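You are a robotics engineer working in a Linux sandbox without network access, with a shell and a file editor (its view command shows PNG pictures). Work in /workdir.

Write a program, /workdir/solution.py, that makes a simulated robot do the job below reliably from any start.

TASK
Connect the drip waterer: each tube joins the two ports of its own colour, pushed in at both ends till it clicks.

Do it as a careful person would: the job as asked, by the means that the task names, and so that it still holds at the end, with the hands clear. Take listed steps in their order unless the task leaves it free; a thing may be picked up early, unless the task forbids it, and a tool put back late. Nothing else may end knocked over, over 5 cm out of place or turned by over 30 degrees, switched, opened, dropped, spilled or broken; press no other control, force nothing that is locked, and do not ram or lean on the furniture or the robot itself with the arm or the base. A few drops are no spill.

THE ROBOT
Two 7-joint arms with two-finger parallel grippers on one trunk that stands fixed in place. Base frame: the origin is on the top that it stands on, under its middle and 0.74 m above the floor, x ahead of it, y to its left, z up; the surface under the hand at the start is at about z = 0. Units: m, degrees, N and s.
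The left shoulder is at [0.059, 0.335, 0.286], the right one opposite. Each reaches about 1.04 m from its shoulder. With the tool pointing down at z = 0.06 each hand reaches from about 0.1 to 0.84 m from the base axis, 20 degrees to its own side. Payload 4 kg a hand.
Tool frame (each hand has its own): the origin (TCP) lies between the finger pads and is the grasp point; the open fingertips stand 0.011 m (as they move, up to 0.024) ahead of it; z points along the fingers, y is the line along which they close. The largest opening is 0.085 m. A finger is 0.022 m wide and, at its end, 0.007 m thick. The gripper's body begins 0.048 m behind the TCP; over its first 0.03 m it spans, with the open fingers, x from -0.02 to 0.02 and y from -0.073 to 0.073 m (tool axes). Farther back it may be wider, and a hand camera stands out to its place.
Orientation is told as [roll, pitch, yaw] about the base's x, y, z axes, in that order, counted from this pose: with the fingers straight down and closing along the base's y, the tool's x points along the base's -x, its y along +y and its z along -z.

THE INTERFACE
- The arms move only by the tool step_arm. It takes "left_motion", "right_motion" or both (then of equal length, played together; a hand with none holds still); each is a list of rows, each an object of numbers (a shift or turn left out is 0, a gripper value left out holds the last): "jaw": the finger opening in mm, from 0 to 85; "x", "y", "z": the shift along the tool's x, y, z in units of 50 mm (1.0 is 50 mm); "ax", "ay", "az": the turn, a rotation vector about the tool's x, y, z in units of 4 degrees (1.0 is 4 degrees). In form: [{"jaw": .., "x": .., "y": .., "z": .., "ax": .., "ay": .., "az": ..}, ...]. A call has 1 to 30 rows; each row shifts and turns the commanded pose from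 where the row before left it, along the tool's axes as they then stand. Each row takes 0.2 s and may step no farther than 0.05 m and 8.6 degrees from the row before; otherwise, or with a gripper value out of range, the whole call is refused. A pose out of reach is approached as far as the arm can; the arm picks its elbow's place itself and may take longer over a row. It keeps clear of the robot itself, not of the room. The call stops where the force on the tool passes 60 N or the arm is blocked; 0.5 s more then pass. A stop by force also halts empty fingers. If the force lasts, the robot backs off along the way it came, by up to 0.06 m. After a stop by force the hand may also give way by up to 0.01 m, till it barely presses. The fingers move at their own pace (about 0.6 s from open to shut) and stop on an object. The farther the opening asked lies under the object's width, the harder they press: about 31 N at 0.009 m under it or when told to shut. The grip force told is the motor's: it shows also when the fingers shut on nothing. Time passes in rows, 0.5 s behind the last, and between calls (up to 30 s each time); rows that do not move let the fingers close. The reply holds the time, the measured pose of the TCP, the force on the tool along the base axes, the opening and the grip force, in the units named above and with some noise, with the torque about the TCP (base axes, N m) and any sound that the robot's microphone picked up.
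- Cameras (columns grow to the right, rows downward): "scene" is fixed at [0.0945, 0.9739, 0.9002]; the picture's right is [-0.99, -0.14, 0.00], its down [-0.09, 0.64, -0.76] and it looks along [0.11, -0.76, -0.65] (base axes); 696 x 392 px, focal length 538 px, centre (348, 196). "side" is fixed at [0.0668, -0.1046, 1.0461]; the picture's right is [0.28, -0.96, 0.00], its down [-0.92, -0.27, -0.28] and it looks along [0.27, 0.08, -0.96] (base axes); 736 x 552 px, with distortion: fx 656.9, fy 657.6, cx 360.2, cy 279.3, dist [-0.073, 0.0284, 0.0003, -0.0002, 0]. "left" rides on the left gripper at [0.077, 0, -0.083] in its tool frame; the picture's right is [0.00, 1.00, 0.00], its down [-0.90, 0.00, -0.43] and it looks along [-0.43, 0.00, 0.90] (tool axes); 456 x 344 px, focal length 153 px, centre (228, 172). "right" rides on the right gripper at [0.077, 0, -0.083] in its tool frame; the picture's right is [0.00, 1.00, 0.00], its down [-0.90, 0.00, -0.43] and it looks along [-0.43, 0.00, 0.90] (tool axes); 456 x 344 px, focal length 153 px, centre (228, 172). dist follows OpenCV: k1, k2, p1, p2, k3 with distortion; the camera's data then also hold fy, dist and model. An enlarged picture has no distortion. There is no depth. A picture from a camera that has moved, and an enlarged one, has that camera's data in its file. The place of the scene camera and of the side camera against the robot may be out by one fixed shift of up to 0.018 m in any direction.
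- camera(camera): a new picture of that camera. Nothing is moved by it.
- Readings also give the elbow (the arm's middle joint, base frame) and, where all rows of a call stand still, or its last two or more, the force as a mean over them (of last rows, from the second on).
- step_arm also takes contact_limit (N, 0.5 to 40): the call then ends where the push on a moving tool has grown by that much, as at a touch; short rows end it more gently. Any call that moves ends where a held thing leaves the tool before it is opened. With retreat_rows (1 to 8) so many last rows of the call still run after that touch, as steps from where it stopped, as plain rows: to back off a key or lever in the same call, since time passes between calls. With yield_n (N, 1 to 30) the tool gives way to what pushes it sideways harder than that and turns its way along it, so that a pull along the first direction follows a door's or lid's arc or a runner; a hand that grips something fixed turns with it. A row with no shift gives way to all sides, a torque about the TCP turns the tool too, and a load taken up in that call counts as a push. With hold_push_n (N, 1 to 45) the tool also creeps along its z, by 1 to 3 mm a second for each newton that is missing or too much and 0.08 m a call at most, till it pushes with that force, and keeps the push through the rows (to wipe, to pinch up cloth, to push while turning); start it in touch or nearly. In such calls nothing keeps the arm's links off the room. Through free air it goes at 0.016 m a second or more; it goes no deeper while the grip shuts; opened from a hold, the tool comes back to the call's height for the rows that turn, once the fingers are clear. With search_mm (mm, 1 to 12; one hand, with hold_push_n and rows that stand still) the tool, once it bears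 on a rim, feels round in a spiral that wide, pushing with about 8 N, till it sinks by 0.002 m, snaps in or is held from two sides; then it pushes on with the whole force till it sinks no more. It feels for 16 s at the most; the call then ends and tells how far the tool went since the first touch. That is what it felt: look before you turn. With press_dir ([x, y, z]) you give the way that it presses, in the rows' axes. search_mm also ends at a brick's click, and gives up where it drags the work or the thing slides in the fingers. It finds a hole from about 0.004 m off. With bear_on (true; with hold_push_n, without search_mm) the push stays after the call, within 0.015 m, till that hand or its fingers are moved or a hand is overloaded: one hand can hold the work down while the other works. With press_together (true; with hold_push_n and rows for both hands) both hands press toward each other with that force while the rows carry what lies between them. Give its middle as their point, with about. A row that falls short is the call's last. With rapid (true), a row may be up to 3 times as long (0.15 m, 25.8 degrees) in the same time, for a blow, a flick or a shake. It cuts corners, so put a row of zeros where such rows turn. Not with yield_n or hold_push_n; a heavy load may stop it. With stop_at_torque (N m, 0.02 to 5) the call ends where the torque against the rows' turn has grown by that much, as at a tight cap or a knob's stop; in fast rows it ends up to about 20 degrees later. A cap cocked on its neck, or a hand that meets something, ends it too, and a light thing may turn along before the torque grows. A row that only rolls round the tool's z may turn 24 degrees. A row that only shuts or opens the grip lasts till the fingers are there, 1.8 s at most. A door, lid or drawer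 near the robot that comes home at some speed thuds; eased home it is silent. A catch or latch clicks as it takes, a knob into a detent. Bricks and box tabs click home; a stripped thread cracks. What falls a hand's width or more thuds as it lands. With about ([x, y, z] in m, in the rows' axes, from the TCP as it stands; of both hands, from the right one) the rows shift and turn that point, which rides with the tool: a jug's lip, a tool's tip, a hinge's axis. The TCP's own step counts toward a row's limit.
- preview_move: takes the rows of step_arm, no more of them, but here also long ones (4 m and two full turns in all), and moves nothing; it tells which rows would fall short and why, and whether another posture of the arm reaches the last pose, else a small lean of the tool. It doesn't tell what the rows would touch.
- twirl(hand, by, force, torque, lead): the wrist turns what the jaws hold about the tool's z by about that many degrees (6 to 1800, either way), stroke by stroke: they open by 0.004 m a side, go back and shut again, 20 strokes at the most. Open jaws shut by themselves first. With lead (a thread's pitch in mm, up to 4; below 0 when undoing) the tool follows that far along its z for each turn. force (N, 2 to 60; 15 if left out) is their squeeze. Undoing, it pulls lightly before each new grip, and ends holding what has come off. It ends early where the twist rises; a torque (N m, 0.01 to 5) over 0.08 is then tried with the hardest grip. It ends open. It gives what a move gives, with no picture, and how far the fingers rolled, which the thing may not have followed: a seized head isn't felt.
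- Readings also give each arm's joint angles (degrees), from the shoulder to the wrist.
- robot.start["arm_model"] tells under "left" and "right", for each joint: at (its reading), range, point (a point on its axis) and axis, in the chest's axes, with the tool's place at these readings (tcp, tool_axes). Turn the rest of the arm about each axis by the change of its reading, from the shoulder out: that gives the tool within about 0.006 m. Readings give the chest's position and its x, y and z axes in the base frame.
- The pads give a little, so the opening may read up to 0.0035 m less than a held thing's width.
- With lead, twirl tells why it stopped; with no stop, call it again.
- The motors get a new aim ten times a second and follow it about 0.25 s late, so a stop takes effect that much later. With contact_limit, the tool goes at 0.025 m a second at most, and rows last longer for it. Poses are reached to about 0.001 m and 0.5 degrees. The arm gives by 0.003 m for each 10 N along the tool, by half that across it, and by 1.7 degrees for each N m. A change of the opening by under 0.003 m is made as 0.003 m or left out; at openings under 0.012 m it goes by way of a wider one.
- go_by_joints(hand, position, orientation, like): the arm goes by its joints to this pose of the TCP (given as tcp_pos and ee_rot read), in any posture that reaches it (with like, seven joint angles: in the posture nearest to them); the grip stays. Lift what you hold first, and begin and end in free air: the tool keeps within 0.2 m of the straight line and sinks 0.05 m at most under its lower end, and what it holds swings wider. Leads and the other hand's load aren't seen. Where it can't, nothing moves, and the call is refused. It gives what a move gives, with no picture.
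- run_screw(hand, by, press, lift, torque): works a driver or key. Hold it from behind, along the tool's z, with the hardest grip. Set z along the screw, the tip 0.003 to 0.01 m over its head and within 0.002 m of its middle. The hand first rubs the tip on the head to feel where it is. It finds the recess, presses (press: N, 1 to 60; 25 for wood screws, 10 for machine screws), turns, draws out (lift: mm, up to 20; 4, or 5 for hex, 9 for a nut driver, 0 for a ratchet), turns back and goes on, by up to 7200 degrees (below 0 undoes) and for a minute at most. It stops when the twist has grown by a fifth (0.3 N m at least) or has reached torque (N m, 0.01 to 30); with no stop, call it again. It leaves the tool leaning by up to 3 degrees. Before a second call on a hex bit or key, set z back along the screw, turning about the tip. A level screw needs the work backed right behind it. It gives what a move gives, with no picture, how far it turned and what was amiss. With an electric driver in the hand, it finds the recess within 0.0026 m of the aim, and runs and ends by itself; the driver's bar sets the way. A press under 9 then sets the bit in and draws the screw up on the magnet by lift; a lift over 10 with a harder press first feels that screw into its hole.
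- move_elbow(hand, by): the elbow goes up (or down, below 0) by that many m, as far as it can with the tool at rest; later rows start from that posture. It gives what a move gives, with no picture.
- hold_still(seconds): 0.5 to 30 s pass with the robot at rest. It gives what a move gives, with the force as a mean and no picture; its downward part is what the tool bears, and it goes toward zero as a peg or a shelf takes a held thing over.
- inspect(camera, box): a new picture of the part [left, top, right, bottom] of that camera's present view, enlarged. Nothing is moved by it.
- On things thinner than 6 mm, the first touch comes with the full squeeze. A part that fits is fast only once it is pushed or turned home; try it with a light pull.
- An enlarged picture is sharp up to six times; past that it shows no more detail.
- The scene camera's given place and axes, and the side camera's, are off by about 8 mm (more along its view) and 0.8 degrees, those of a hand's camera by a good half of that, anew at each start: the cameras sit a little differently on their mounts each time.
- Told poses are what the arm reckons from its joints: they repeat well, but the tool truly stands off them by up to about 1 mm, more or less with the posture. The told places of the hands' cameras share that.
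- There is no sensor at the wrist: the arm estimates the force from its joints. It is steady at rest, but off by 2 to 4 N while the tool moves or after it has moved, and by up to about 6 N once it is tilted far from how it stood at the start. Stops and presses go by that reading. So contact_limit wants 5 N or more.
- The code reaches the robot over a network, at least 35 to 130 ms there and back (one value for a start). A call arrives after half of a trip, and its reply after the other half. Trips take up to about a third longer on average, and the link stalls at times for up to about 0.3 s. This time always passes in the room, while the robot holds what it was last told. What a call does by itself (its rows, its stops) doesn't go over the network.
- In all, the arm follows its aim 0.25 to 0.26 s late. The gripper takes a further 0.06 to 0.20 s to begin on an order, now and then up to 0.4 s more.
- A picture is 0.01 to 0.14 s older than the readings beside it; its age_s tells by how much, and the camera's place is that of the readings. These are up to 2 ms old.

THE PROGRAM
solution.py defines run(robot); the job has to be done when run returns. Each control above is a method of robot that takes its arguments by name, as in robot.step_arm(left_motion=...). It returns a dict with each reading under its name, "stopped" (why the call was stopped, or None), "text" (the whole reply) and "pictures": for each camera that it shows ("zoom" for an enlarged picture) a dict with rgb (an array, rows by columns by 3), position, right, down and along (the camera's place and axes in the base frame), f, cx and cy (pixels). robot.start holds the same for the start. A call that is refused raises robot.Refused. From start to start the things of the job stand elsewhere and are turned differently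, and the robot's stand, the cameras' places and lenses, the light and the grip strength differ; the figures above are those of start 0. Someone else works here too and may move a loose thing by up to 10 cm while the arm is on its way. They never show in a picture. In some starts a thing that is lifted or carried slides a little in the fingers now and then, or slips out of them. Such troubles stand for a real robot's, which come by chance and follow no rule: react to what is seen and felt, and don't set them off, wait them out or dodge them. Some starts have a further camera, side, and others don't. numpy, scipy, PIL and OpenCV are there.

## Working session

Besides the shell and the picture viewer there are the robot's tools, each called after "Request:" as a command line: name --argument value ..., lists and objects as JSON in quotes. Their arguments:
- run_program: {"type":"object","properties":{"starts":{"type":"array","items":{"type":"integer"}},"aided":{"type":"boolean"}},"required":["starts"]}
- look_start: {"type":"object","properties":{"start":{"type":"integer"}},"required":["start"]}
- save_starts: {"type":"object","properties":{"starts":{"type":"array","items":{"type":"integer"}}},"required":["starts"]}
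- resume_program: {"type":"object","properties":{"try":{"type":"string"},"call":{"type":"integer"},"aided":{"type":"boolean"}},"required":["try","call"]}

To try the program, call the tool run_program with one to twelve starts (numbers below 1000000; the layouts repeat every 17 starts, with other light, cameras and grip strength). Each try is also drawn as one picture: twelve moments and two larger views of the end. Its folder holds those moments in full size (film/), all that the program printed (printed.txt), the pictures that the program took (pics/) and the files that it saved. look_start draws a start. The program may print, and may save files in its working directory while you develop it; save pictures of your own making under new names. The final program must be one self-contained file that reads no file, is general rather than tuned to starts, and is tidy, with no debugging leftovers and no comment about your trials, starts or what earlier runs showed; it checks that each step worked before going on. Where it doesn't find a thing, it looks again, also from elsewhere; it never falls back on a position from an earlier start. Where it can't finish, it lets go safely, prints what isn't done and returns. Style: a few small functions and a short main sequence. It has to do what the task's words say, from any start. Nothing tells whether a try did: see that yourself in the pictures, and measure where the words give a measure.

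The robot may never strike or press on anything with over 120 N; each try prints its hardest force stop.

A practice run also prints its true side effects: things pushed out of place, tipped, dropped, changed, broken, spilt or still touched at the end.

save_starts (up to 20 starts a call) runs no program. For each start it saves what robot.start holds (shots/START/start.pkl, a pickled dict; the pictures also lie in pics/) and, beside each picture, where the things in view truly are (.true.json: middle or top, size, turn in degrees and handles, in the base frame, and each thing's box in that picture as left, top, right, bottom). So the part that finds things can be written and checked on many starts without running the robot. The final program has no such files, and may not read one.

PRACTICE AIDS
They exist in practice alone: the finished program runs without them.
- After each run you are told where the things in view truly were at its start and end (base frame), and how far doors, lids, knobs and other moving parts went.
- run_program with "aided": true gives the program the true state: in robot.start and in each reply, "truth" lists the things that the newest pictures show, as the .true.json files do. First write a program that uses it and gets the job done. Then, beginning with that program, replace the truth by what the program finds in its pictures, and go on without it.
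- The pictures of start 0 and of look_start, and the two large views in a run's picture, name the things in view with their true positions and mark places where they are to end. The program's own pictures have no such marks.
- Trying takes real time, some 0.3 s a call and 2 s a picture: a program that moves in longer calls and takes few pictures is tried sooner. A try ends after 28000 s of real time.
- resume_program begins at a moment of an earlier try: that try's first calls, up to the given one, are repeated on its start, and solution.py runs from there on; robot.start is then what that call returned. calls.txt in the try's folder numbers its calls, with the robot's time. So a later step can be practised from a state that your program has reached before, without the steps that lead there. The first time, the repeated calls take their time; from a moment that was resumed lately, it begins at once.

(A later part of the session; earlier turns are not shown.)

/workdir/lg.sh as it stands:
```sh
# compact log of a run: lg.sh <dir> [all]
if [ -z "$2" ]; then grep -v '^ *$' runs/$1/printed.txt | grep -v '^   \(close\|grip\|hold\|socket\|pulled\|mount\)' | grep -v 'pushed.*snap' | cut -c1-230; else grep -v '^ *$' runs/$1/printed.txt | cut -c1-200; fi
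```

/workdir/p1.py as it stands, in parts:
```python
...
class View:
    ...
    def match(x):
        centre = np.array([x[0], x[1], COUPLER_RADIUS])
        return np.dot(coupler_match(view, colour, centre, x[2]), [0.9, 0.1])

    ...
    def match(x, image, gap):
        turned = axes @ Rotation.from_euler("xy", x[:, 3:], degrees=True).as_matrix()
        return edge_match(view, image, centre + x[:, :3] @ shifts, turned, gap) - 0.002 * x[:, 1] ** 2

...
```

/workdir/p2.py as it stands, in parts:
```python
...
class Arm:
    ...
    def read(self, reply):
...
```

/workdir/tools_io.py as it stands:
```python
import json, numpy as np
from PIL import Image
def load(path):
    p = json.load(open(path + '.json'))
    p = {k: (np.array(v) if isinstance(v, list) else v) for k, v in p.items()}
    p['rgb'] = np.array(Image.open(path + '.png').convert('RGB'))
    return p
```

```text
                                                                                                                                                                                                                                                                                                                                                                                                                                                                                                                                                                                                                                                                                                                                                                                                                                                                                                                                                                                                                                                                                                                                                                                                                                                                                                                                                                                                                                                                                                                                                                  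                                                                                                                                                                                                                                                                                                                                                                                                                                                                                                                                                                                                                                                                                                                                                                                                                                                                                                                                                                                                                        
open: []

start 44: the program ran to its end; ended at 1066 s after 735 calls; force stops 0; side effects: none; picture: runs/015_start44/film.png
truly, at the start (base frame, m): red tube middle [0.254, 0.119, 0.003]; red coupler middle [0.245, 0.399, 0.007], turned 0.0 degrees; red coupler middle [0.263, -0.16, 0.007], turned 0.0 degrees; blue tube middle [0.293, 0.045, 0.003]; blue coupler middle [0.29, 0.294, 0.007], turned -1.0 degrees; blue coupler middle [0.295, -0.205, 0.007], turned -2.0 degrees; green tube middle [0.374, -0.111, 0.004]; green coupler middle [0.43, 0.065, 0.007], turned -19.0 degrees; green coupler middle [0.318, -0.287, 0.007], turned -20.0 degrees; yellow tube middle [0.386, -0.242, 0.004]; yellow coupler middle [0.364, -0.089, 0.008], turned 97.0 degrees; yellow coupler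 middle [0.407, -0.395, 0.007], turned 6.0 degrees; white tube middle [0.364, 0.156, 0.004]; white coupler middle [0.348, 0.299, 0.007], turned 5.0 degrees; white coupler middle [0.378, 0.012, 0.007], turned 5.0 degrees; silver dragon planter middle [0.588, -0.269, 0.077], turned -89.0 degrees
truly, at the end (base frame, m): red tube middle [0.371, 0.149, 0.018]; red coupler middle [0.47, 0.361, 0.036], turned -55.0 degrees; red coupler middle [0.469, -0.055, 0.036], turned -116.0 degrees; blue tube middle [0.364, 0.132, 0.014]; blue coupler middle [0.476, 0.281, 0.036], turned -97.0 degrees; blue coupler middle [0.469, -0.015, 0.036], turned 172.0 degrees; green tube middle [0.411, -0.214, 0.022]; green coupler middle [0.469, -0.095, 0.036], turned -65.0 degrees; green coupler middle [0.513, -0.311, 0.036], turned -87.0 degrees; yellow tube middle [0.418, -0.208, 0.021]; yellow coupler middle [0.469, -0.135, 0.036], turned -39.0 degrees; yellow coupler middle [0.511, -0.231, 0.036], turned -86.0 degrees; white tube middle [0.401, 0.093, 0.027]; white coupler middle [0.474, 0.157, 0.036], turned -104.0 degrees; white coupler middle [0.469, 0.025, 0.036], turned -136.0 degrees
                                                                                                                                                                                                                                                                                                                                                                                                                                                                                                                                                                                                                                                                                                                                                                                                                                                                                                                                                                                                                                                                                                                                                                                                                                                  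                                                                                                                                                                                                                                                                                                                                                                                                                                                                                                                                                                                                                                                                                                                                                                                                                                                                                                                                                                                                                                                                                                                                                                                                                                                                                                                                        
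open: []

start 36: the program ran to its end; ended at 1957 s after 1300 calls; force stops 0; side effects: none; picture: runs/015_start36/film.png
truly, at the start (base frame, m): red tube middle [0.286, 0.124, 0.003]; red coupler middle [0.341, 0.398, 0.007], turned -13.0 degrees; red coupler middle [0.231, -0.15, 0.007], turned -13.0 degrees; blue tube middle [0.414, -0.04, 0.003]; blue coupler middle [0.418, 0.209, 0.007], turned -3.0 degrees; blue coupler middle [0.409, -0.29, 0.007], turned -3.0 degrees; green tube middle [0.443, -0.046, 0.004]; green coupler middle [0.43, 0.138, 0.007], turned 3.0 degrees; green coupler middle [0.457, -0.23, 0.007], turned 3.0 degrees; yellow tube middle [0.378, -0.216, 0.004]; yellow coupler middle [0.375, -0.061, 0.007], turned 0.0 degrees; yellow coupler middle [0.382, -0.37, 0.007], turned 0.0 degrees; white tube middle [0.383, 0.171, 0.004]; white coupler middle [0.379, 0.315, 0.007], turned 0.0 degrees; white coupler middle [0.386, 0.027, 0.007], turned 0.0 degrees; silver dragon planter middle [0.629, -0.247, 0.077], turned -103.0 degrees
truly, at the end (base frame, m): red tube middle [0.369, 0.142, 0.017]; red coupler middle [0.461, 0.355, 0.036], turned -92.0 degrees; red coupler middle [0.469, -0.055, 0.037], turned -179.0 degrees; blue tube middle [0.375, 0.095, 0.026]; blue coupler middle [0.465, 0.275, 0.036], turned -85.0 degrees; blue coupler middle [0.469, -0.016, 0.036], turned 89.0 degrees; green tube middle [0.344, -0.055, 0.016]; green coupler middle [0.385, 0.06, 0.007], turned -61.0 degrees; green coupler middle [0.469, -0.095, 0.036], turned 61.0 degrees; yellow tube middle [0.412, -0.073, 0.023]; yellow coupler middle [0.469, -0.134, 0.036], turned -88.0 degrees; yellow coupler middle [0.376, -0.149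, 0.008], turned 15.0 degrees; white tube middle [0.422, 0.054, 0.033]; white coupler middle [0.478, 0.158, 0.036], turned -95.0 degrees; white coupler middle [0.448, -0.048, 0.01], turned -128.0 degrees
                                                                                                                                                                                                                                                                                                                                                                                                                                                                                                                                                                                                                                                                                                                                                                                                                                                                                                                                                                                                                                                                                                                                                                                                                                                                                                                                                                                                                                                                                                                                                                                                                                                                                                                                                                                                                                                                                                                                                                                                                                                                                                                                                                                                                                                                                    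                                                                                                                                                                                                                                                                           
open: [('right planter', 'yellow')]

start 41: the program ran to its end; ended at 2550 s after 2005 calls; force stops 1, the hardest at 60 N; side effects: none; picture: runs/015_start41/film.png
truly, at the start (base frame, m): red tube middle [0.19, 0.05, 0.003]; red coupler middle [0.142, 0.326, 0.007], turned 8.0 degrees; red coupler middle [0.238, -0.225, 0.007], turned 8.0 degrees; blue tube middle [0.366, 0.148, 0.003]; blue coupler middle [0.424, 0.391, 0.007], turned -15.0 degrees; blue coupler middle [0.308, -0.095, 0.007], turned -16.0 degrees; green tube middle [0.425, -0.081, 0.004]; green coupler middle [0.418, 0.103, 0.007], turned 1.0 degrees; green coupler middle [0.433, -0.265, 0.007], turned 1.0 degrees; yellow tube middle [0.387, -0.214, 0.004]; yellow coupler middle [0.386, -0.059, 0.007], turned -1.0 degrees; yellow coupler middle [0.388, -0.368, 0.007], turned -1.0 degrees; white tube middle [0.309, 0.151, 0.004]; white coupler middle [0.313, 0.296, 0.007], turned -3.0 degrees; white coupler middle [0.305, 0.007, 0.007], turned -3.0 degrees; water canister middle [0.57, 0.152, 0.083], turned -88.0 degrees
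truly, at the end (base frame, m): red tube middle [0.369, 0.14, 0.017]; red coupler middle [0.48, 0.35, 0.036], turned -75.0 degrees; red coupler middle [0.469, -0.055, 0.036], turned 169.0 degrees; blue tube middle [0.374, 0.134, 0.015]; blue coupler middle [0.496, 0.272, 0.036], turned 98.0 degrees; blue coupler middle [0.469, -0.015, 0.036], turned 175.0 degrees; green tube middle [0.415, -0.162, 0.02]; green coupler middle [0.469, -0.095, 0.036], turned 89.0 degrees; green coupler middle [0.536, -0.211, 0.036], turned 58.0 degrees; yellow tube middle [0.339, -0.171, 0.016]; yellow coupler middle [0.469, -0.135, 0.036], turned -114.0 degrees; yellow coupler middle [0.311, -0.284, 0.008], turned 23.0 degrees; white tube middle [0.385, 0.075, 0.028]; white coupler middle [0.445, 0.148, 0.036], turned -85.0 degrees; white coupler middle [0.469, 0.025, 0.036], turned 96.0 degrees
                                                                                                                                                                                                                                                                                                                                                                                                                                                                                                                                                                                                                                                                                                                                                                                                                                                                                                                                                                                                                                                                                                                                                                                                                                                                                                                                                                                                                                                                                                                                                                   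                                                                                                                                                                                                                                                                                                                                                                                                                                                                                                                                                                                                                                                                                                                                                                                                                                                                                                                                                                                            
open: [('right planter', 'yellow')]

start 37: the program ran to its end; ended at 772 s after 540 calls; force stops 0; side effects: none; picture: runs/015_start37/film.png
truly, at the start (base frame, m): red tube middle [0.218, 0.072, 0.003]; red coupler middle [0.229, 0.352, 0.007], turned -4.0 degrees; red coupler middle [0.207, -0.207, 0.007], turned -4.0 degrees; blue tube middle [0.287, 0.074, 0.003]; blue coupler middle [0.287, 0.324, 0.007], turned -2.0 degrees; blue coupler middle [0.287, -0.175, 0.007], turned -2.0 degrees; green tube middle [0.326, -0.155, 0.004]; green coupler middle [0.319, 0.029, 0.007], turned 8.0 degrees; green coupler middle [0.337, -0.339, 0.007], turned 3.0 degrees; yellow tube middle [0.342, -0.202, 0.006]; yellow coupler middle [0.297, -0.055, 0.008], turned 98.0 degrees; yellow coupler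 middle [0.381, -0.351, 0.007], turned 11.0 degrees; white tube middle [0.342, 0.243, 0.004]; white coupler middle [0.32, 0.386, 0.007], turned 8.0 degrees; white coupler middle [0.364, 0.1, 0.007], turned 7.0 degrees; water canister middle [0.614, 0.133, 0.083], turned -90.0 degrees
truly, at the end (base frame, m): red tube middle [0.394, 0.133, 0.015]; red coupler middle [0.534, 0.332, 0.036], turned -74.0 degrees; red coupler middle [0.469, -0.055, 0.036], turned -101.0 degrees; blue tube middle [0.405, 0.128, 0.015]; blue coupler middle [0.56, 0.257, 0.036], turned 110.0 degrees; blue coupler middle [0.469, -0.015, 0.036], turned -159.0 degrees; green tube middle [0.386, -0.206, 0.022]; green coupler middle [0.469, -0.095, 0.036], turned 23.0 degrees; green coupler middle [0.465, -0.32, 0.036], turned -104.0 degrees; yellow tube middle [0.395, -0.193, 0.026]; yellow coupler middle [0.469, -0.135, 0.036], turned -48.0 degrees; yellow coupler middle [0.48, -0.242, 0.036], turned -104.0 degrees; white tube middle [0.404, 0.077, 0.028]; white coupler middle [0.489, 0.133, 0.036], turned -66.0 degrees; white coupler middle [0.469, 0.025, 0.036], turned 108.0 degrees
                                                                                                                                                                                                                                                                                                                                                                                                                                                                                                                                                                                                                                                                                                                                                                                                                                                                                                                                                                                                                                                                                                                                                                                                                                                              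                                                                                                                                                                                                                                                                                                                                                                                                                                                                                                                                                                                                                                                                                                                                                                                                                                                                                                                                                                                                                                                                                                                                                                                                                                                                                                                            
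open: []
```

```bash
cd /workdir && sh lg.sh 015_start41 | sed 's/the commanded pose.*None//' | cut -c1-170 | head -48
```

```text
   canister at [0.4567 0.1481 2.7586] was None 
   left planter at [ 0.5001  0.3133 11.0883] was None 
   right planter at [  0.569   -0.1837 -34.644 ] was None 
   nudge options [(-35, (inf)), (-31, (inf)), (-27, (inf)), (-23, (inf)), (-19, (1.84)), (-15, (1.27)), (-11, (1.09))]
   nudge from [  0.569   -0.1837 -34.644 ] to [  0.5586  -0.2506 -10.644 ] [-215.    0.    0.]
     > stopped in row 3 (right hand): the force on the tool changed by as much as was asked;  [ 0.56   -0.2696  0.122 ] [-4.7  0.   6.2] 117.5
   down [-2.8111  2.0893 28.7   ] [-5.3  0.4  6.4]
Setback: the fingers met something on their way down
   nudge options [(-35, (inf)), (-31, (inf)), (-27, (inf)), (-23, (inf)), (-19, (1.84)), (-15, (1.27)), (-11, (1.09))]
   nudge from [  0.569   -0.1837 -34.644 ] to [  0.5586  -0.2506 -10.644 ] [-215.    0.    0.]
     > stopped in row 3 (right hand): the force on the tool passed its limit at 60 N (the readings are from after the stop);  [ 0.564  -0.2648  0.1351] [-1.2  0.5  5.5] 1
     > stopped in row 4 (right hand): the force on the tool changed by as much as was asked;  [ 0.564  -0.2637  0.1328] [-1.4  0.8  4.2] 165.9
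   down [ 1.0889  7.1893 40.5   ] [-1.2 -0.6  5.4]
Setback: the fingers met something on their way down
   nudge options [(-35, (inf)), (-31, (inf)), (-27, (inf)), (-23, (inf)), (-19, (1.84)), (-15, (1.27)), (-11, (1.09))]
   nudge from [  0.569   -0.1837 -34.644 ] to [  0.5586  -0.2506 -10.644 ] [-215.    0.    0.]
     > stopped in row 3 (right hand): the force on the tool changed by as much as was asked;  [ 0.5617 -0.2693  0.1228] [-4.1  0.   5.8] 214.6
   down [-1.5111  1.6893 30.2   ] [-3.9  0.6  6.3]
Setback: the fingers met something on their way down
connect green [ 0.4336 -0.2641] to right planter right [-87.  22.   0.]
     fly right [  0.5108  -0.2127   0.21   -34.644   22.3454  24.    ] strain 1.22 [-15.  15. -38. 124.  52.  18.  75.]
   weak survey ['pump', 'left planter', 'canister'] []
   no plan for green [0.4139 0.1083] 82 pump left
   no plan for green [0.4139 0.1083] 82 pump right
   rest at [0.4  0.08] 82 0.08
shift green [0.4139 0.1083] 82 left [0.4125 0.0536] [92. 10.  0.] 0.003
   right planter at [  0.5641  -0.1813 -34.3858] was [  0.569   -0.1837 -34.644 ] 
connect green [0.3958 0.0802] to pump left [83. 28.  0.]
   weak survey ['pump', 'left planter', 'canister'] [('blue', ([0.4255, 0.3896]), 78, (0.72)), ('blue', ([0.4255, 0.3895]), 78, (0.72))]
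connect white [0.3149 0.2945] to canister left [88. 28.  0.]
   weak survey ['pump', 'left planter'] [('blue', ([0.4256, 0.3893]), 78, (0.72))]
connect white [ 0.2834 -0.0338] to pump right [-89.  28.   0.]
   weak survey ['pump', 'left planter'] []
   no plan for yellow [ 0.39   -0.3676] -90 right planter right
connect yellow [ 0.3887 -0.0603] to pump left [90. 16.  0.]
   weak survey ['pump', 'left planter'] []
   no plan for yellow [ 0.3854 -0.3566] -63 right planter right
   no plan for yellow [ 0.3854 -0.3566] -63 right planter left
   rest at [ 0.36 -0.3 ] -63 0.15
shift yellow [ 0.3854 -0.3566] -63 right [ 0.3854 -0.3566] [-63.  20.  -8.] 0.0075
   weak survey ['pump', 'left planter'] []
   no plan for yellow [ 0.3511 -0.3051] -54 right planter right
   no plan for yellow [ 0.3511 -0.3051] -54 right planter left
   rest at [ 0.36 -0.26] -54 0.12
shift yellow [ 0.3511 -0.3051] -54 right [ 0.3511 -0.3051] [-234.   20.    0.] 0.0075
   weak survey ['pump', 'left planter'] []
   no plan for yellow [ 0.3479 -0.2935] -53 right planter right
   no plan for yellow [ 0.3479 -0.2935] -53 right planter left
```

```bash
cd /workdir && sh lg.sh 015_start36 | sed 's/the commanded pose.*None//' | grep -v "no plan\|rest at" | cut -c1-170 | head -75
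```

```text
   canister at [ 0.4927  0.1575 -6.7048] was None 
   left planter at [0.474  0.316  3.1858] was None 
   right planter at [  0.5667  -0.2324 -13.0864] was None 
   nudge options [(-13, (0.48)), (-9, (0.54)), (-5, (0.62)), (-1, (0.62)), (3, (0.64)), (7, (0.7)), (11, (0.75))]
   nudge from [  0.5667  -0.2324 -13.0864] to [  0.5457  -0.2688 -13.0864] [-193.    0.    0.]
     > stopped in row 3 (right hand): the force on the tool changed by as much as was asked;  [ 0.5929 -0.314   0.1225] [-5.  -0.4  5.3] 124.5
   down [-0.4018  2.1218 30.1   ] [-4.7  0.1  6.2]
Setback: the fingers met something on their way down
   nudge options [(-13, (0.48)), (-9, (0.54)), (-5, (0.62)), (-1, (0.62)), (3, (0.64)), (7, (0.7)), (11, (0.75))]
   nudge from [  0.5667  -0.2324 -13.0864] to [  0.5457  -0.2688 -13.0864] [-193.    0.    0.]
     > stopped in row 3 (right hand): the force on the tool changed by as much as was asked;  [ 0.5914 -0.3165  0.1236] [-4.5  0.1  5.1] 174.2
   down [-1.8018 -0.1782 30.3   ] [-5.1  0.5  5.2]
Setback: the fingers met something on their way down
   nudge options [(-13, (0.48)), (-9, (0.54)), (-5, (0.62)), (-1, (0.62)), (3, (0.64)), (7, (0.7)), (11, (0.75))]
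   nudge from [  0.5667  -0.2324 -13.0864] to [  0.5457  -0.2688 -13.0864] [-193.    0.    0.]
     > stopped in row 3 (right hand): the force on the tool changed by as much as was asked;  [ 0.5926 -0.3157  0.1239] [-3.6  0.   4.6] 225.2
   down [-0.7018  0.8218 30.6   ] [-5.   0.9  5.5]
Setback: the fingers met something on their way down
connect green [ 0.4584 -0.2292] to right planter right [-86.  10.   8.]
shift green [0.4333 0.039 ] 85 right [ 0.4502 -0.1938] [-250.   10.    0.] 0.003
     > None pop [ 0.3952 -0.2518  0.104 ] [-0.9  1.8 -0.6] 336.5
connect green [ 0.3919 -0.4234] to pump right [-53.  28.  -8.]
connect blue [ 0.4109 -0.2892] to pump right [-91.  16.   0.]
shift blue [0.4    0.2328] 114 right [0.4166 0.2023] [-51.  10.   0.] 0.003
shift blue [0.3134 0.1723] 167 left [0.3477 0.1655] [-8.  0.  0.] 0.003
     fly left [  0.331    0.0676   0.21   -67.5687   0.       0.    ] strain 1.38 [ -3.  32. -70. 106.  33.  66. 169.]
     > None thud [0.331  0.0676 0.21  ] [ 0.5 -2.4 -3. ] 567.6
   right planter at [  0.5635  -0.2271 -13.4039] was [  0.5667  -0.2324 -13.0864] 
shift blue [0.2898 0.135 ] -179 left [0.3248 0.1355] [1. 0. 0.] 0.003
connect blue [0.3028 0.1242] to left planter left [188.  16.   0.]
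connect white [0.379  0.3154] to canister left [88. 28.  0.]
shift white [0.3733 0.0093] -57 left [0.3313 0.0712] [118.   0.   0.] 0.003
shift white [0.2775 0.0813] -104 left [0.3224 0.1842] [36.  0.  0.] 0.003
shift white [0.2636 0.0885] -112 left [0.2849 0.1392] [63.  0.  0.] 0.003
connect white [0.2749 0.0755] to pump right [-105.   16.    0.]
shift yellow [ 0.3781 -0.3701] -90 right [ 0.3781 -0.3701] [-90.  20.   0.] 0.0075
shift yellow [ 0.3404 -0.2974] -90 right [ 0.3404 -0.2974] [-90.  20.   0.] 0.0075
shift yellow [ 0.3415 -0.2619] -76 right [ 0.3415 -0.2619] [-76.  20.   0.] 0.0075
shift yellow [ 0.3393 -0.2162] -74 right [ 0.3393 -0.2162] [-74.  20.   0.] 0.0075
connect yellow [0.4349 0.0923] to pump left [53. 16. -8.]
shift yellow [ 0.3214 -0.0626] -119 right [ 0.3214 -0.0626] [-119.   10.    0.] 0.0075
shift yellow [ 0.3203 -0.0751] -116 right [ 0.3203 -0.0751] [-116.   10.    0.] 0.0075
connect red [ 0.2334 -0.1488] to pump right [-100.   28.    0.]
connect red [0.3399 0.3841] to left planter left [73. 16.  8.]
shift yellow [ 0.3188 -0.0923] -115 right [ 0.3188 -0.0923] [-115.   10.    0.] 0.0075
shift yellow [ 0.35   -0.1254] -103 right [ 0.35   -0.1254] [-103.   10.    0.] 0.0075
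shift yellow [ 0.3622 -0.1412] -101 right [ 0.3622 -0.1412] [-101.   10.    0.] 0.0075
shift yellow [ 0.385  -0.1522] -90 right [ 0.385  -0.1522] [-90.  10.   0.] 0.0075
     > stopped (right hand): the held thing left the tool; the commanded pose is now the measured one thud [ 0.39   -0.1839  0.195 ] [-0.2 -1.   0.7] 1558.9
Setback: the right arm was stopped: stopped (right hand): the held thing left the tool; the commanded pose is now the measured one
shift yellow [ 0.3504 -0.148 ] -91 right [ 0.3504 -0.148 ] [-91.  10.   0.] 0.0075
shift yellow [ 0.3641 -0.1587] -86 right [ 0.3641 -0.1587] [-86.  10.   0.] 0.0075
     > None pop [ 0.3999 -0.193   0.0305] [ 0.6 -0.4  1.5] 1634.3
shift yellow [ 0.3949 -0.1707] -70 right [ 0.3949 -0.1707] [-70.  10.   0.] 0.0075
shift yellow [ 0.3783 -0.1554] -74 right [ 0.3783 -0.1554] [-74.  20.   0.] 0.0075
shift yellow [ 0.3817 -0.1677] -74 right [ 0.3817 -0.1677] [-74.  20.   0.] 0.0075
shift yellow [ 0.3934 -0.1745] -76 right [ 0.3934 -0.1745] [-76.  10.   0.] 0.0075
shift yellow [ 0.3798 -0.1528] -73 right [ 0.3798 -0.1528] [-73.  10.   0.] 0.0075
shift yellow [ 0.3914 -0.1736] -74 right [ 0.3914 -0.1736] [-74.  10.   0.] 0.0075
shift yellow [ 0.3784 -0.1511] -76 right [ 0.3784 -0.1511] [-76.  20.   0.] 0.0075
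shift yellow [ 0.3907 -0.1722] -74 right [ 0.3907 -0.1722] [-74.  10.   0.] 0.0075
open: [('right planter', 'yellow')]
```

```bash
cd /workdir && sh lg.sh 015_start36 | grep -A22 "^connect blue \[ 0.41" | cut -c1-130 | sed 's/  */ /g'; echo; sh lg.sh 015_start46 | sed 's/the commanded pose.*None//' | sed 's/  */ /g' | cut -c1-150 | head -70; python tools_run.py runs/015_start36 3 4 5 6 7 8 9 10 11 12
```

```text
connect blue [ 0.4109 -0.2892] to pump right [-91. 16. 0.]
 no plan for blue [0.4 0.2328] 114 left planter left
 no plan for blue [0.4 0.2328] 114 left planter right
 rest at [0.34 0.14] 84 0.18
shift blue [0.4 0.2328] 114 right [0.4166 0.2023] [-51. 10. 0.] 0.003
 no plan for blue [0.3134 0.1723] 167 left planter left
 no plan for blue [0.3134 0.1723] 167 left planter right
 rest at [0.32 0.1 ] 107 0.19
shift blue [0.3134 0.1723] 167 left [0.3477 0.1655] [-8. 0. 0.] 0.003
 fly left [ 0.331 0.0676 0.21 -67.5687 0. 0. ] strain 1.38 [ -3. 32. -70. 106. 33. 66. 169.]
 > None thud [0.331 0.0676 0.21 ] [ 0.5 -2.4 -3. ] 567.6
 right planter at [ 0.5635 -0.2271 -13.4039] was [ 0.5667 -0.2324 -13.0864] 
 no plan for blue [0.2898 0.135 ] -179 left planter left
 no plan for blue [0.2898 0.135 ] -179 left planter right
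 rest at [0.32 0.12] -239 0.17
shift blue [0.2898 0.135 ] -179 left [0.3248 0.1355] [1. 0. 0.] 0.003
connect blue [0.3028 0.1242] to left planter left [188. 16. 0.]
connect white [0.379 0.3154] to canister left [88. 28. 0.]
 no plan for white [0.3733 0.0093] -57 pump right
 no plan for white [0.3733 0.0093] -57 pump left
 rest at [0.32 0.1 ] -117 0.21
shift white [0.3733 0.0093] -57 left [0.3313 0.0712] [118. 0. 0.] 0.003
 no plan for white [0.2775 0.0813] -104 pump right

 canister at [ 0.4669 0.1547 -13.2445] was None 
 left planter at [0.5043 0.3193 2.918 ] was None 
 right planter at [ 0.5083 -0.2885 -1.9631] was None 
connect white [0.351 0.3673] to canister left [99. 28. 0.]
connect white [0.3957 0.0488] to pump right [-57. 28. 8.]
 pushed [-2.5 2.2 0.2] [-2.2 0.7 -0.5] None ): it sank and bears again, or is held fro [ 36. 44. -27. 105. 69. 41. 70.]
 pushed [-1. 0.6 -2. ] [-8.4 -0.3 -1.7] None [ 36. 46. -28. 103. 66. 43. 74.]
 trouble: the white coupler did not click home
 rest at [0.4 0.06] 0 0.22
Setback: the white coupler did not click home
 left planter at [0.4987 0.3223 3.3426] was [0.5043 0.3193 2.918 ] 
connect white [0.3757 0.0388] to pump right [-37. 28. 0.]
 > stopped in row 5 (right hand): the force on the tool changed by as much as was asked; [0.3634 0.0468 0.0302] [-1.5 -0.3 2.5] 250.5
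 down [-1.1605 1.6318 2.9451] [-1.3 -0.3 2.6]
Setback: the fingers met something on their way down
 no plan for white [0.3705 0.0309] -42 pump right
 no plan for white [0.3705 0.0309] -42 pump left
 rest at [0.4 0.04] -42 0.1
shift white [0.3705 0.0309] -42 left [0.3113 0.1308] [73. 0. 0.] 0.003
 > stopped in row 6 (left hand): the force on the tool changed by as much as was asked; [0.3118 0.1312 0.0284] [-1.8 -0.5 1.5] 290.9
 left planter at [0.504 0.3191 2.8302] was [0.4987 0.3223 3.3426] 
 no plan for white [0.3628 0.0144] -79 pump right
 no plan for white [0.3628 0.0144] -79 pump left
 rest at [0.38 0.04] -79 0.07
shift white [0.3628 0.0144] -79 left [0.3339 0.1358] [96. 10. 0.] 0.003
 weak survey ['pump', 'left planter', 'right planter'] []
 no plan for white [0.3646 0.0362] -65 pump left
 no plan for white [0.3646 0.0362] -65 pump right
 rest at [0.4 0.06] -35 0.15
shift white [0.3646 0.0362] -65 left [0.3205 0.1308] [100. 10. 0.] 0.003
 weak survey ['pump', 'left planter', 'right planter'] [('green', ([0.337 , 0.0934]), 139, (0.53)), ('green', ([0.337 , 0.0934]), 139, (0.53))]
connect white [0.4053 0.0516] to pump left [-38. 22. 8.]
 > stopped in row 6 (left hand): the force on the tool changed by as much as was asked; [0.393 0.0534 0.0334] [-0.2 -0.4 2.5] 457.6
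 down [-1.807 0.0519 3.7785] [-0.1 -0.7 2.5]
Setback: the fingers met something on their way down
 weak survey ['pump', 'left planter', 'right planter'] [('green', ([0.3381, 0.0914]), 136, (0.53)), ('green', ([0.3381, 0.0914]), 136, (0.53)), ('gree
 no plan for white [0.4047 0.0507] -31 pump left
 no plan for white [0.4047 0.0507] -31 pump right
 rest at [0.38 0.12] -31 0.12
shift white [0.4047 0.0507] -31 left [0.3262 0.1184] [119. 0. 0.] 0.003
 > stopped in row 4 (left hand): the force on the tool changed by as much as was asked; [0.2978 0.1895 0.0368] [ 3. -2.1 -0.4] 520.7
 no plan for yellow [ 0.2786 -0.0518] 124 pump left
connect yellow [ 0.3751 -0.3377] to right planter right [-85. 22. 0.]
 left planter at [0.4989 0.3226 3.3451] was [0.504 0.3191 2.8302] 
connect yellow [ 0.2797 -0.0591] to pump left [119. 16. 0.]
 left planter at [0.5042 0.3195 2.8583] was [0.4989 0.3226 3.3451] 
 no plan for blue [0.2887 0.2108] 91 left planter left
connect blue [ 0.2153 -0.2685] to pump right [-91. 28. -8.]
 left planter at [0.4988 0.3226 3.3467] was [0.5042 0.3195 2.8583] 
 no plan for blue [0.2869 0.2187] 79 left planter left
 no plan for blue [0.2869 0.2187] 79 left planter right
 rest at [0.3 0.08] 79 0.18
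shift blue [0.2869 0.2187] 79 right [0.2803 0.1844] [-101. 0. 0.] 0.003
 > None thud [ 0.4199 -0.1396 0.3799] [-0.3 1.8 -0.3] 793.1
 weak survey ['pump', 'left planter', 'right planter'] [('blue', ([ 0.6117, -0.0325]), 160, (0.73)), ('red', ([ 0.4669, -0.001 ]), 41, (0.58)), ('red'
connect blue [ 0.6117 -0.0325] to left planter left [160. 10. 0.]
 fly left [ 0.5834 0.0977 0.33 118.0269 15. 0. ] strain 3.31 [ 31. 50. 12. 27. 0. 114. 40.]
 fly left [ 0.6149 -0.0336 0.21 159.5404 10. 0. ] strain 5.21 [ 33. 69. 9. 5. -11. 112. -12.]
Setback: the coupler does not lie as it seemed to
 fly left [ 0.6171 -0.0347 0.21 159.5404 10. 0. ] strain 5.72 [ 33. 69. 20. 5. -22. 112. -11.]
 left planter at [0.5042 0.319 2.89 ] was [0.4988 0.3226 3.3467] 
 weak survey ['pump', 'left planter', 'right planter'] [('red', ([ 0.4675, -0.0004]), 39, (0.58))]
 no plan for green [0.3136 0.1687] 121 pump left
 no plan for green [ 0.4066 -0.1801] -84 right planter right
 no plan for green [0.3136 0.1687] 121 pump right
 no plan for green [ 0.4066 -0.1801] -84 right planter left
 rest at [0.3 0.14] 121 0.09
shift green [0.3136 0.1687] 121 left [0.362 0.0871] [116. 10. 0.] 0.003
 weak survey ['pump', 'left planter', 'right planter'] [('red', ([ 0.4669, -0.0013]), 40, (0.59))]
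connect green [0.3153 0.1418] to pump left [112. 16. 0.]
```

View /workdir/tmp/a.png

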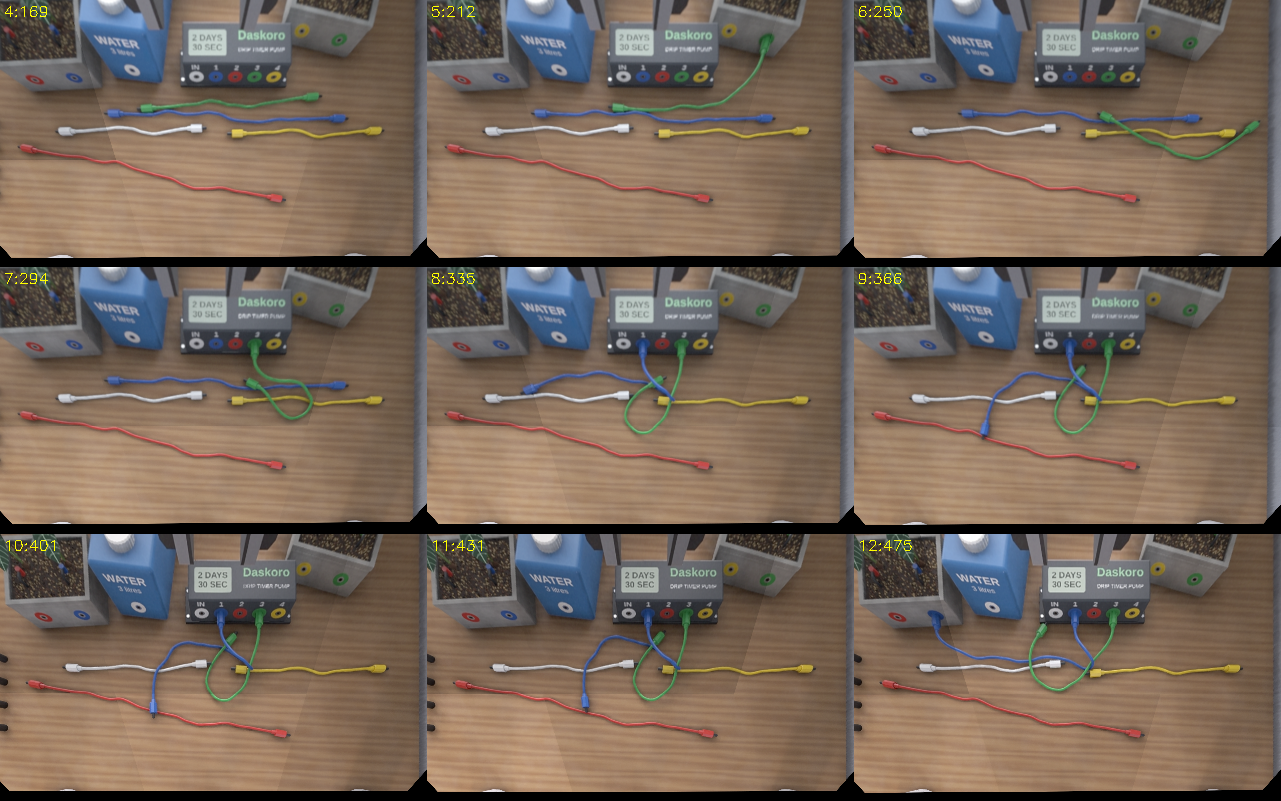

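```bash
cd /workdir && cat > t_relay.py <<'E'
import re,glob,sys,numpy as np
for f in sorted(sum([glob.glob(f'runs/{r}_start*/printed.txt') for r in sys.argv[1:]],[])):
    L=open(f).read().split('\n'); out=[]; nc=sum(l.startswith('connect') for l in L); ns=sum(l.startswith('Setback') for l in L)
    for i,l in enumerate(L):
        if l.startswith('shift'):
            c=l.split()[1]; v=[float(x) for x in re.findall(r'-?\d+\.?\d*',l)]; r=[float(x) for x in re.findall(r'-?\d+\.?\d*',L[i-1])]
            nxt=next((m for m in L[i+1:] if re.match(rf'(connect|shift) {c}',m)),None)
            if not nxt: continue
            w=[float(x) for x in re.findall(r'-?\d+\.?\d*',nxt)]
            out.append(f"{c[0]}{np.hypot(v[3]-v[0],v[4]-v[1])*100:.0f}cm:err{np.hypot(w[0]-r[0],w[1]-r[1])*100:.0f},{(w[2]-r[2]+180)%360-180:.0f}°{nxt[0].upper()}")
    print(f[5:16],nc,ns,' '.join(out[:9]))
E
python t_relay.py 015; sh lg.sh 015_start46 all | sed -n 1,24p | sed 's/  */ /g' | cut -c1-150; grep -h "^Setback\|pop\|thud" runs/015_start{40,43,45,47,48,49,34,44,37}/printed.txt | cut -c1-100 | sort | uniq -c
```

```text
015_start34 10 0 
015_start36 9 4 g23cm:err37,-138°C b3cm:err4,83°S b3cm:err5,74°S b4cm:err2,67°C w7cm:err5,13°S w11cm:err5,-8°S w5cm:err3,7°C y0cm:err0,0°S y0cm:err0,14°S
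015_start37 10 0 y5cm:err1,-6°C r0cm:err1,-6°C
015_start40 10 0 
015_start41 9 3 g5cm:err0,1°C y0cm:err1,9°S y0cm:err4,1°S y0cm:err3,-6°S y0cm:err5,-7°S y0cm:err3,8°S y0cm:err5,-7°S r10cm:err0,-4°C y0cm:err3,7°S
015_start43 10 0 y0cm:err1,1°C
015_start44 10 2 y6cm:err6,-24°S y3cm:err6,1°S y11cm:err8,14°S y12cm:err10,17°S y3cm:err4,-66°S y3cm:err9,-50°C b6cm:err1,18°S b3cm:err0,23°C r0cm:err1,-12°C
015_start45 10 1 y0cm:err1,-4°C b5cm:err7,3°S b5cm:err0,0°C r11cm:err3,14°C
015_start46 13 6 w12cm:err5,-37°S w12cm:err2,14°S w10cm:err1,-3°C w10cm:err2,-21°C b3cm:err33,81°C g9cm:err2,-9°C r8cm:err8,58°S
015_start47 10 0 
015_start48 10 0 g4cm:err0,-1°C
015_start49 10 0 b16cm:err3,2°S b21cm:err2,25°C g3cm:err1,3°C
 mount [ 0.0019 -0.0005 -0.0042 -0.0093 -0.0006 -0.0071 0.4801 -0.0558 -0.1772] 25 0.0002699420176984248
 canister at [ 0.4669 0.1547 -13.2445] was None 
 left planter at [0.5043 0.3193 2.918 ] was None 
 right planter at [ 0.5083 -0.2885 -1.9631] was None 
connect white [0.351 0.3673] to canister left [99. 28. 0.]
 close [-1.8075 -0.6866] 0.2 0.96
 grip 0.0148 [0.2 0.2 0.1] [-1.9 -0.4 -0.1]
 hold [-0.5 0.7 0.8 0.1 0.6] 0.83
 hold [ 0.8 -0.2 -0.9 -0.3 -0.1] 0.73
 socket [-0. 0.25 0. ] 0.92 0.99
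 pushed [-0.5 -0.1 1.2] [-1.6 -0.7 -0.4] snap : it sank and bears again, or is held from [ 38. 40. -15. 128. 89. 43. 68.]
 pulled 0.1 5.1
connect white [0.3957 0.0488] to pump right [-57. 28. 8.]
 mount [ 0.001 -0.0004 0.0023 -0.003 -0.0028 0.0103 0.4784 -0.0531 0.3747] 25 0.00033184755491219375
 close [-2.9742 2.4037] 0.8 0.95
 grip 0.016 [-0.3 -0.3 0.2] [-1.8 0.1 1.6]
 hold [ 0.2 0.5 -0.5 -18.6 0.5] 0.72
 hold [ 0.2 -0.9 0.9 -15.9 -0.1] 0.68
 socket [0. 0. 0.] 0.95 1.0
 pushed [-2.5 2.2 0.2] [-2.2 0.7 -0.5] None ): it sank and bears again, or is held fro [ 36. 44. -27. 105. 69. 41. 70.]
 pushed [-1. 0.6 -2. ] [-8.4 -0.3 -1.7] None [ 36. 46. -28. 103. 66. 43. 74.]
 pulled 0.1 -3.3
 trouble: the white coupler did not click home
 rest at [0.4 0.06] 0 0.22
      3 Setback: the fingers met something on their way down
```

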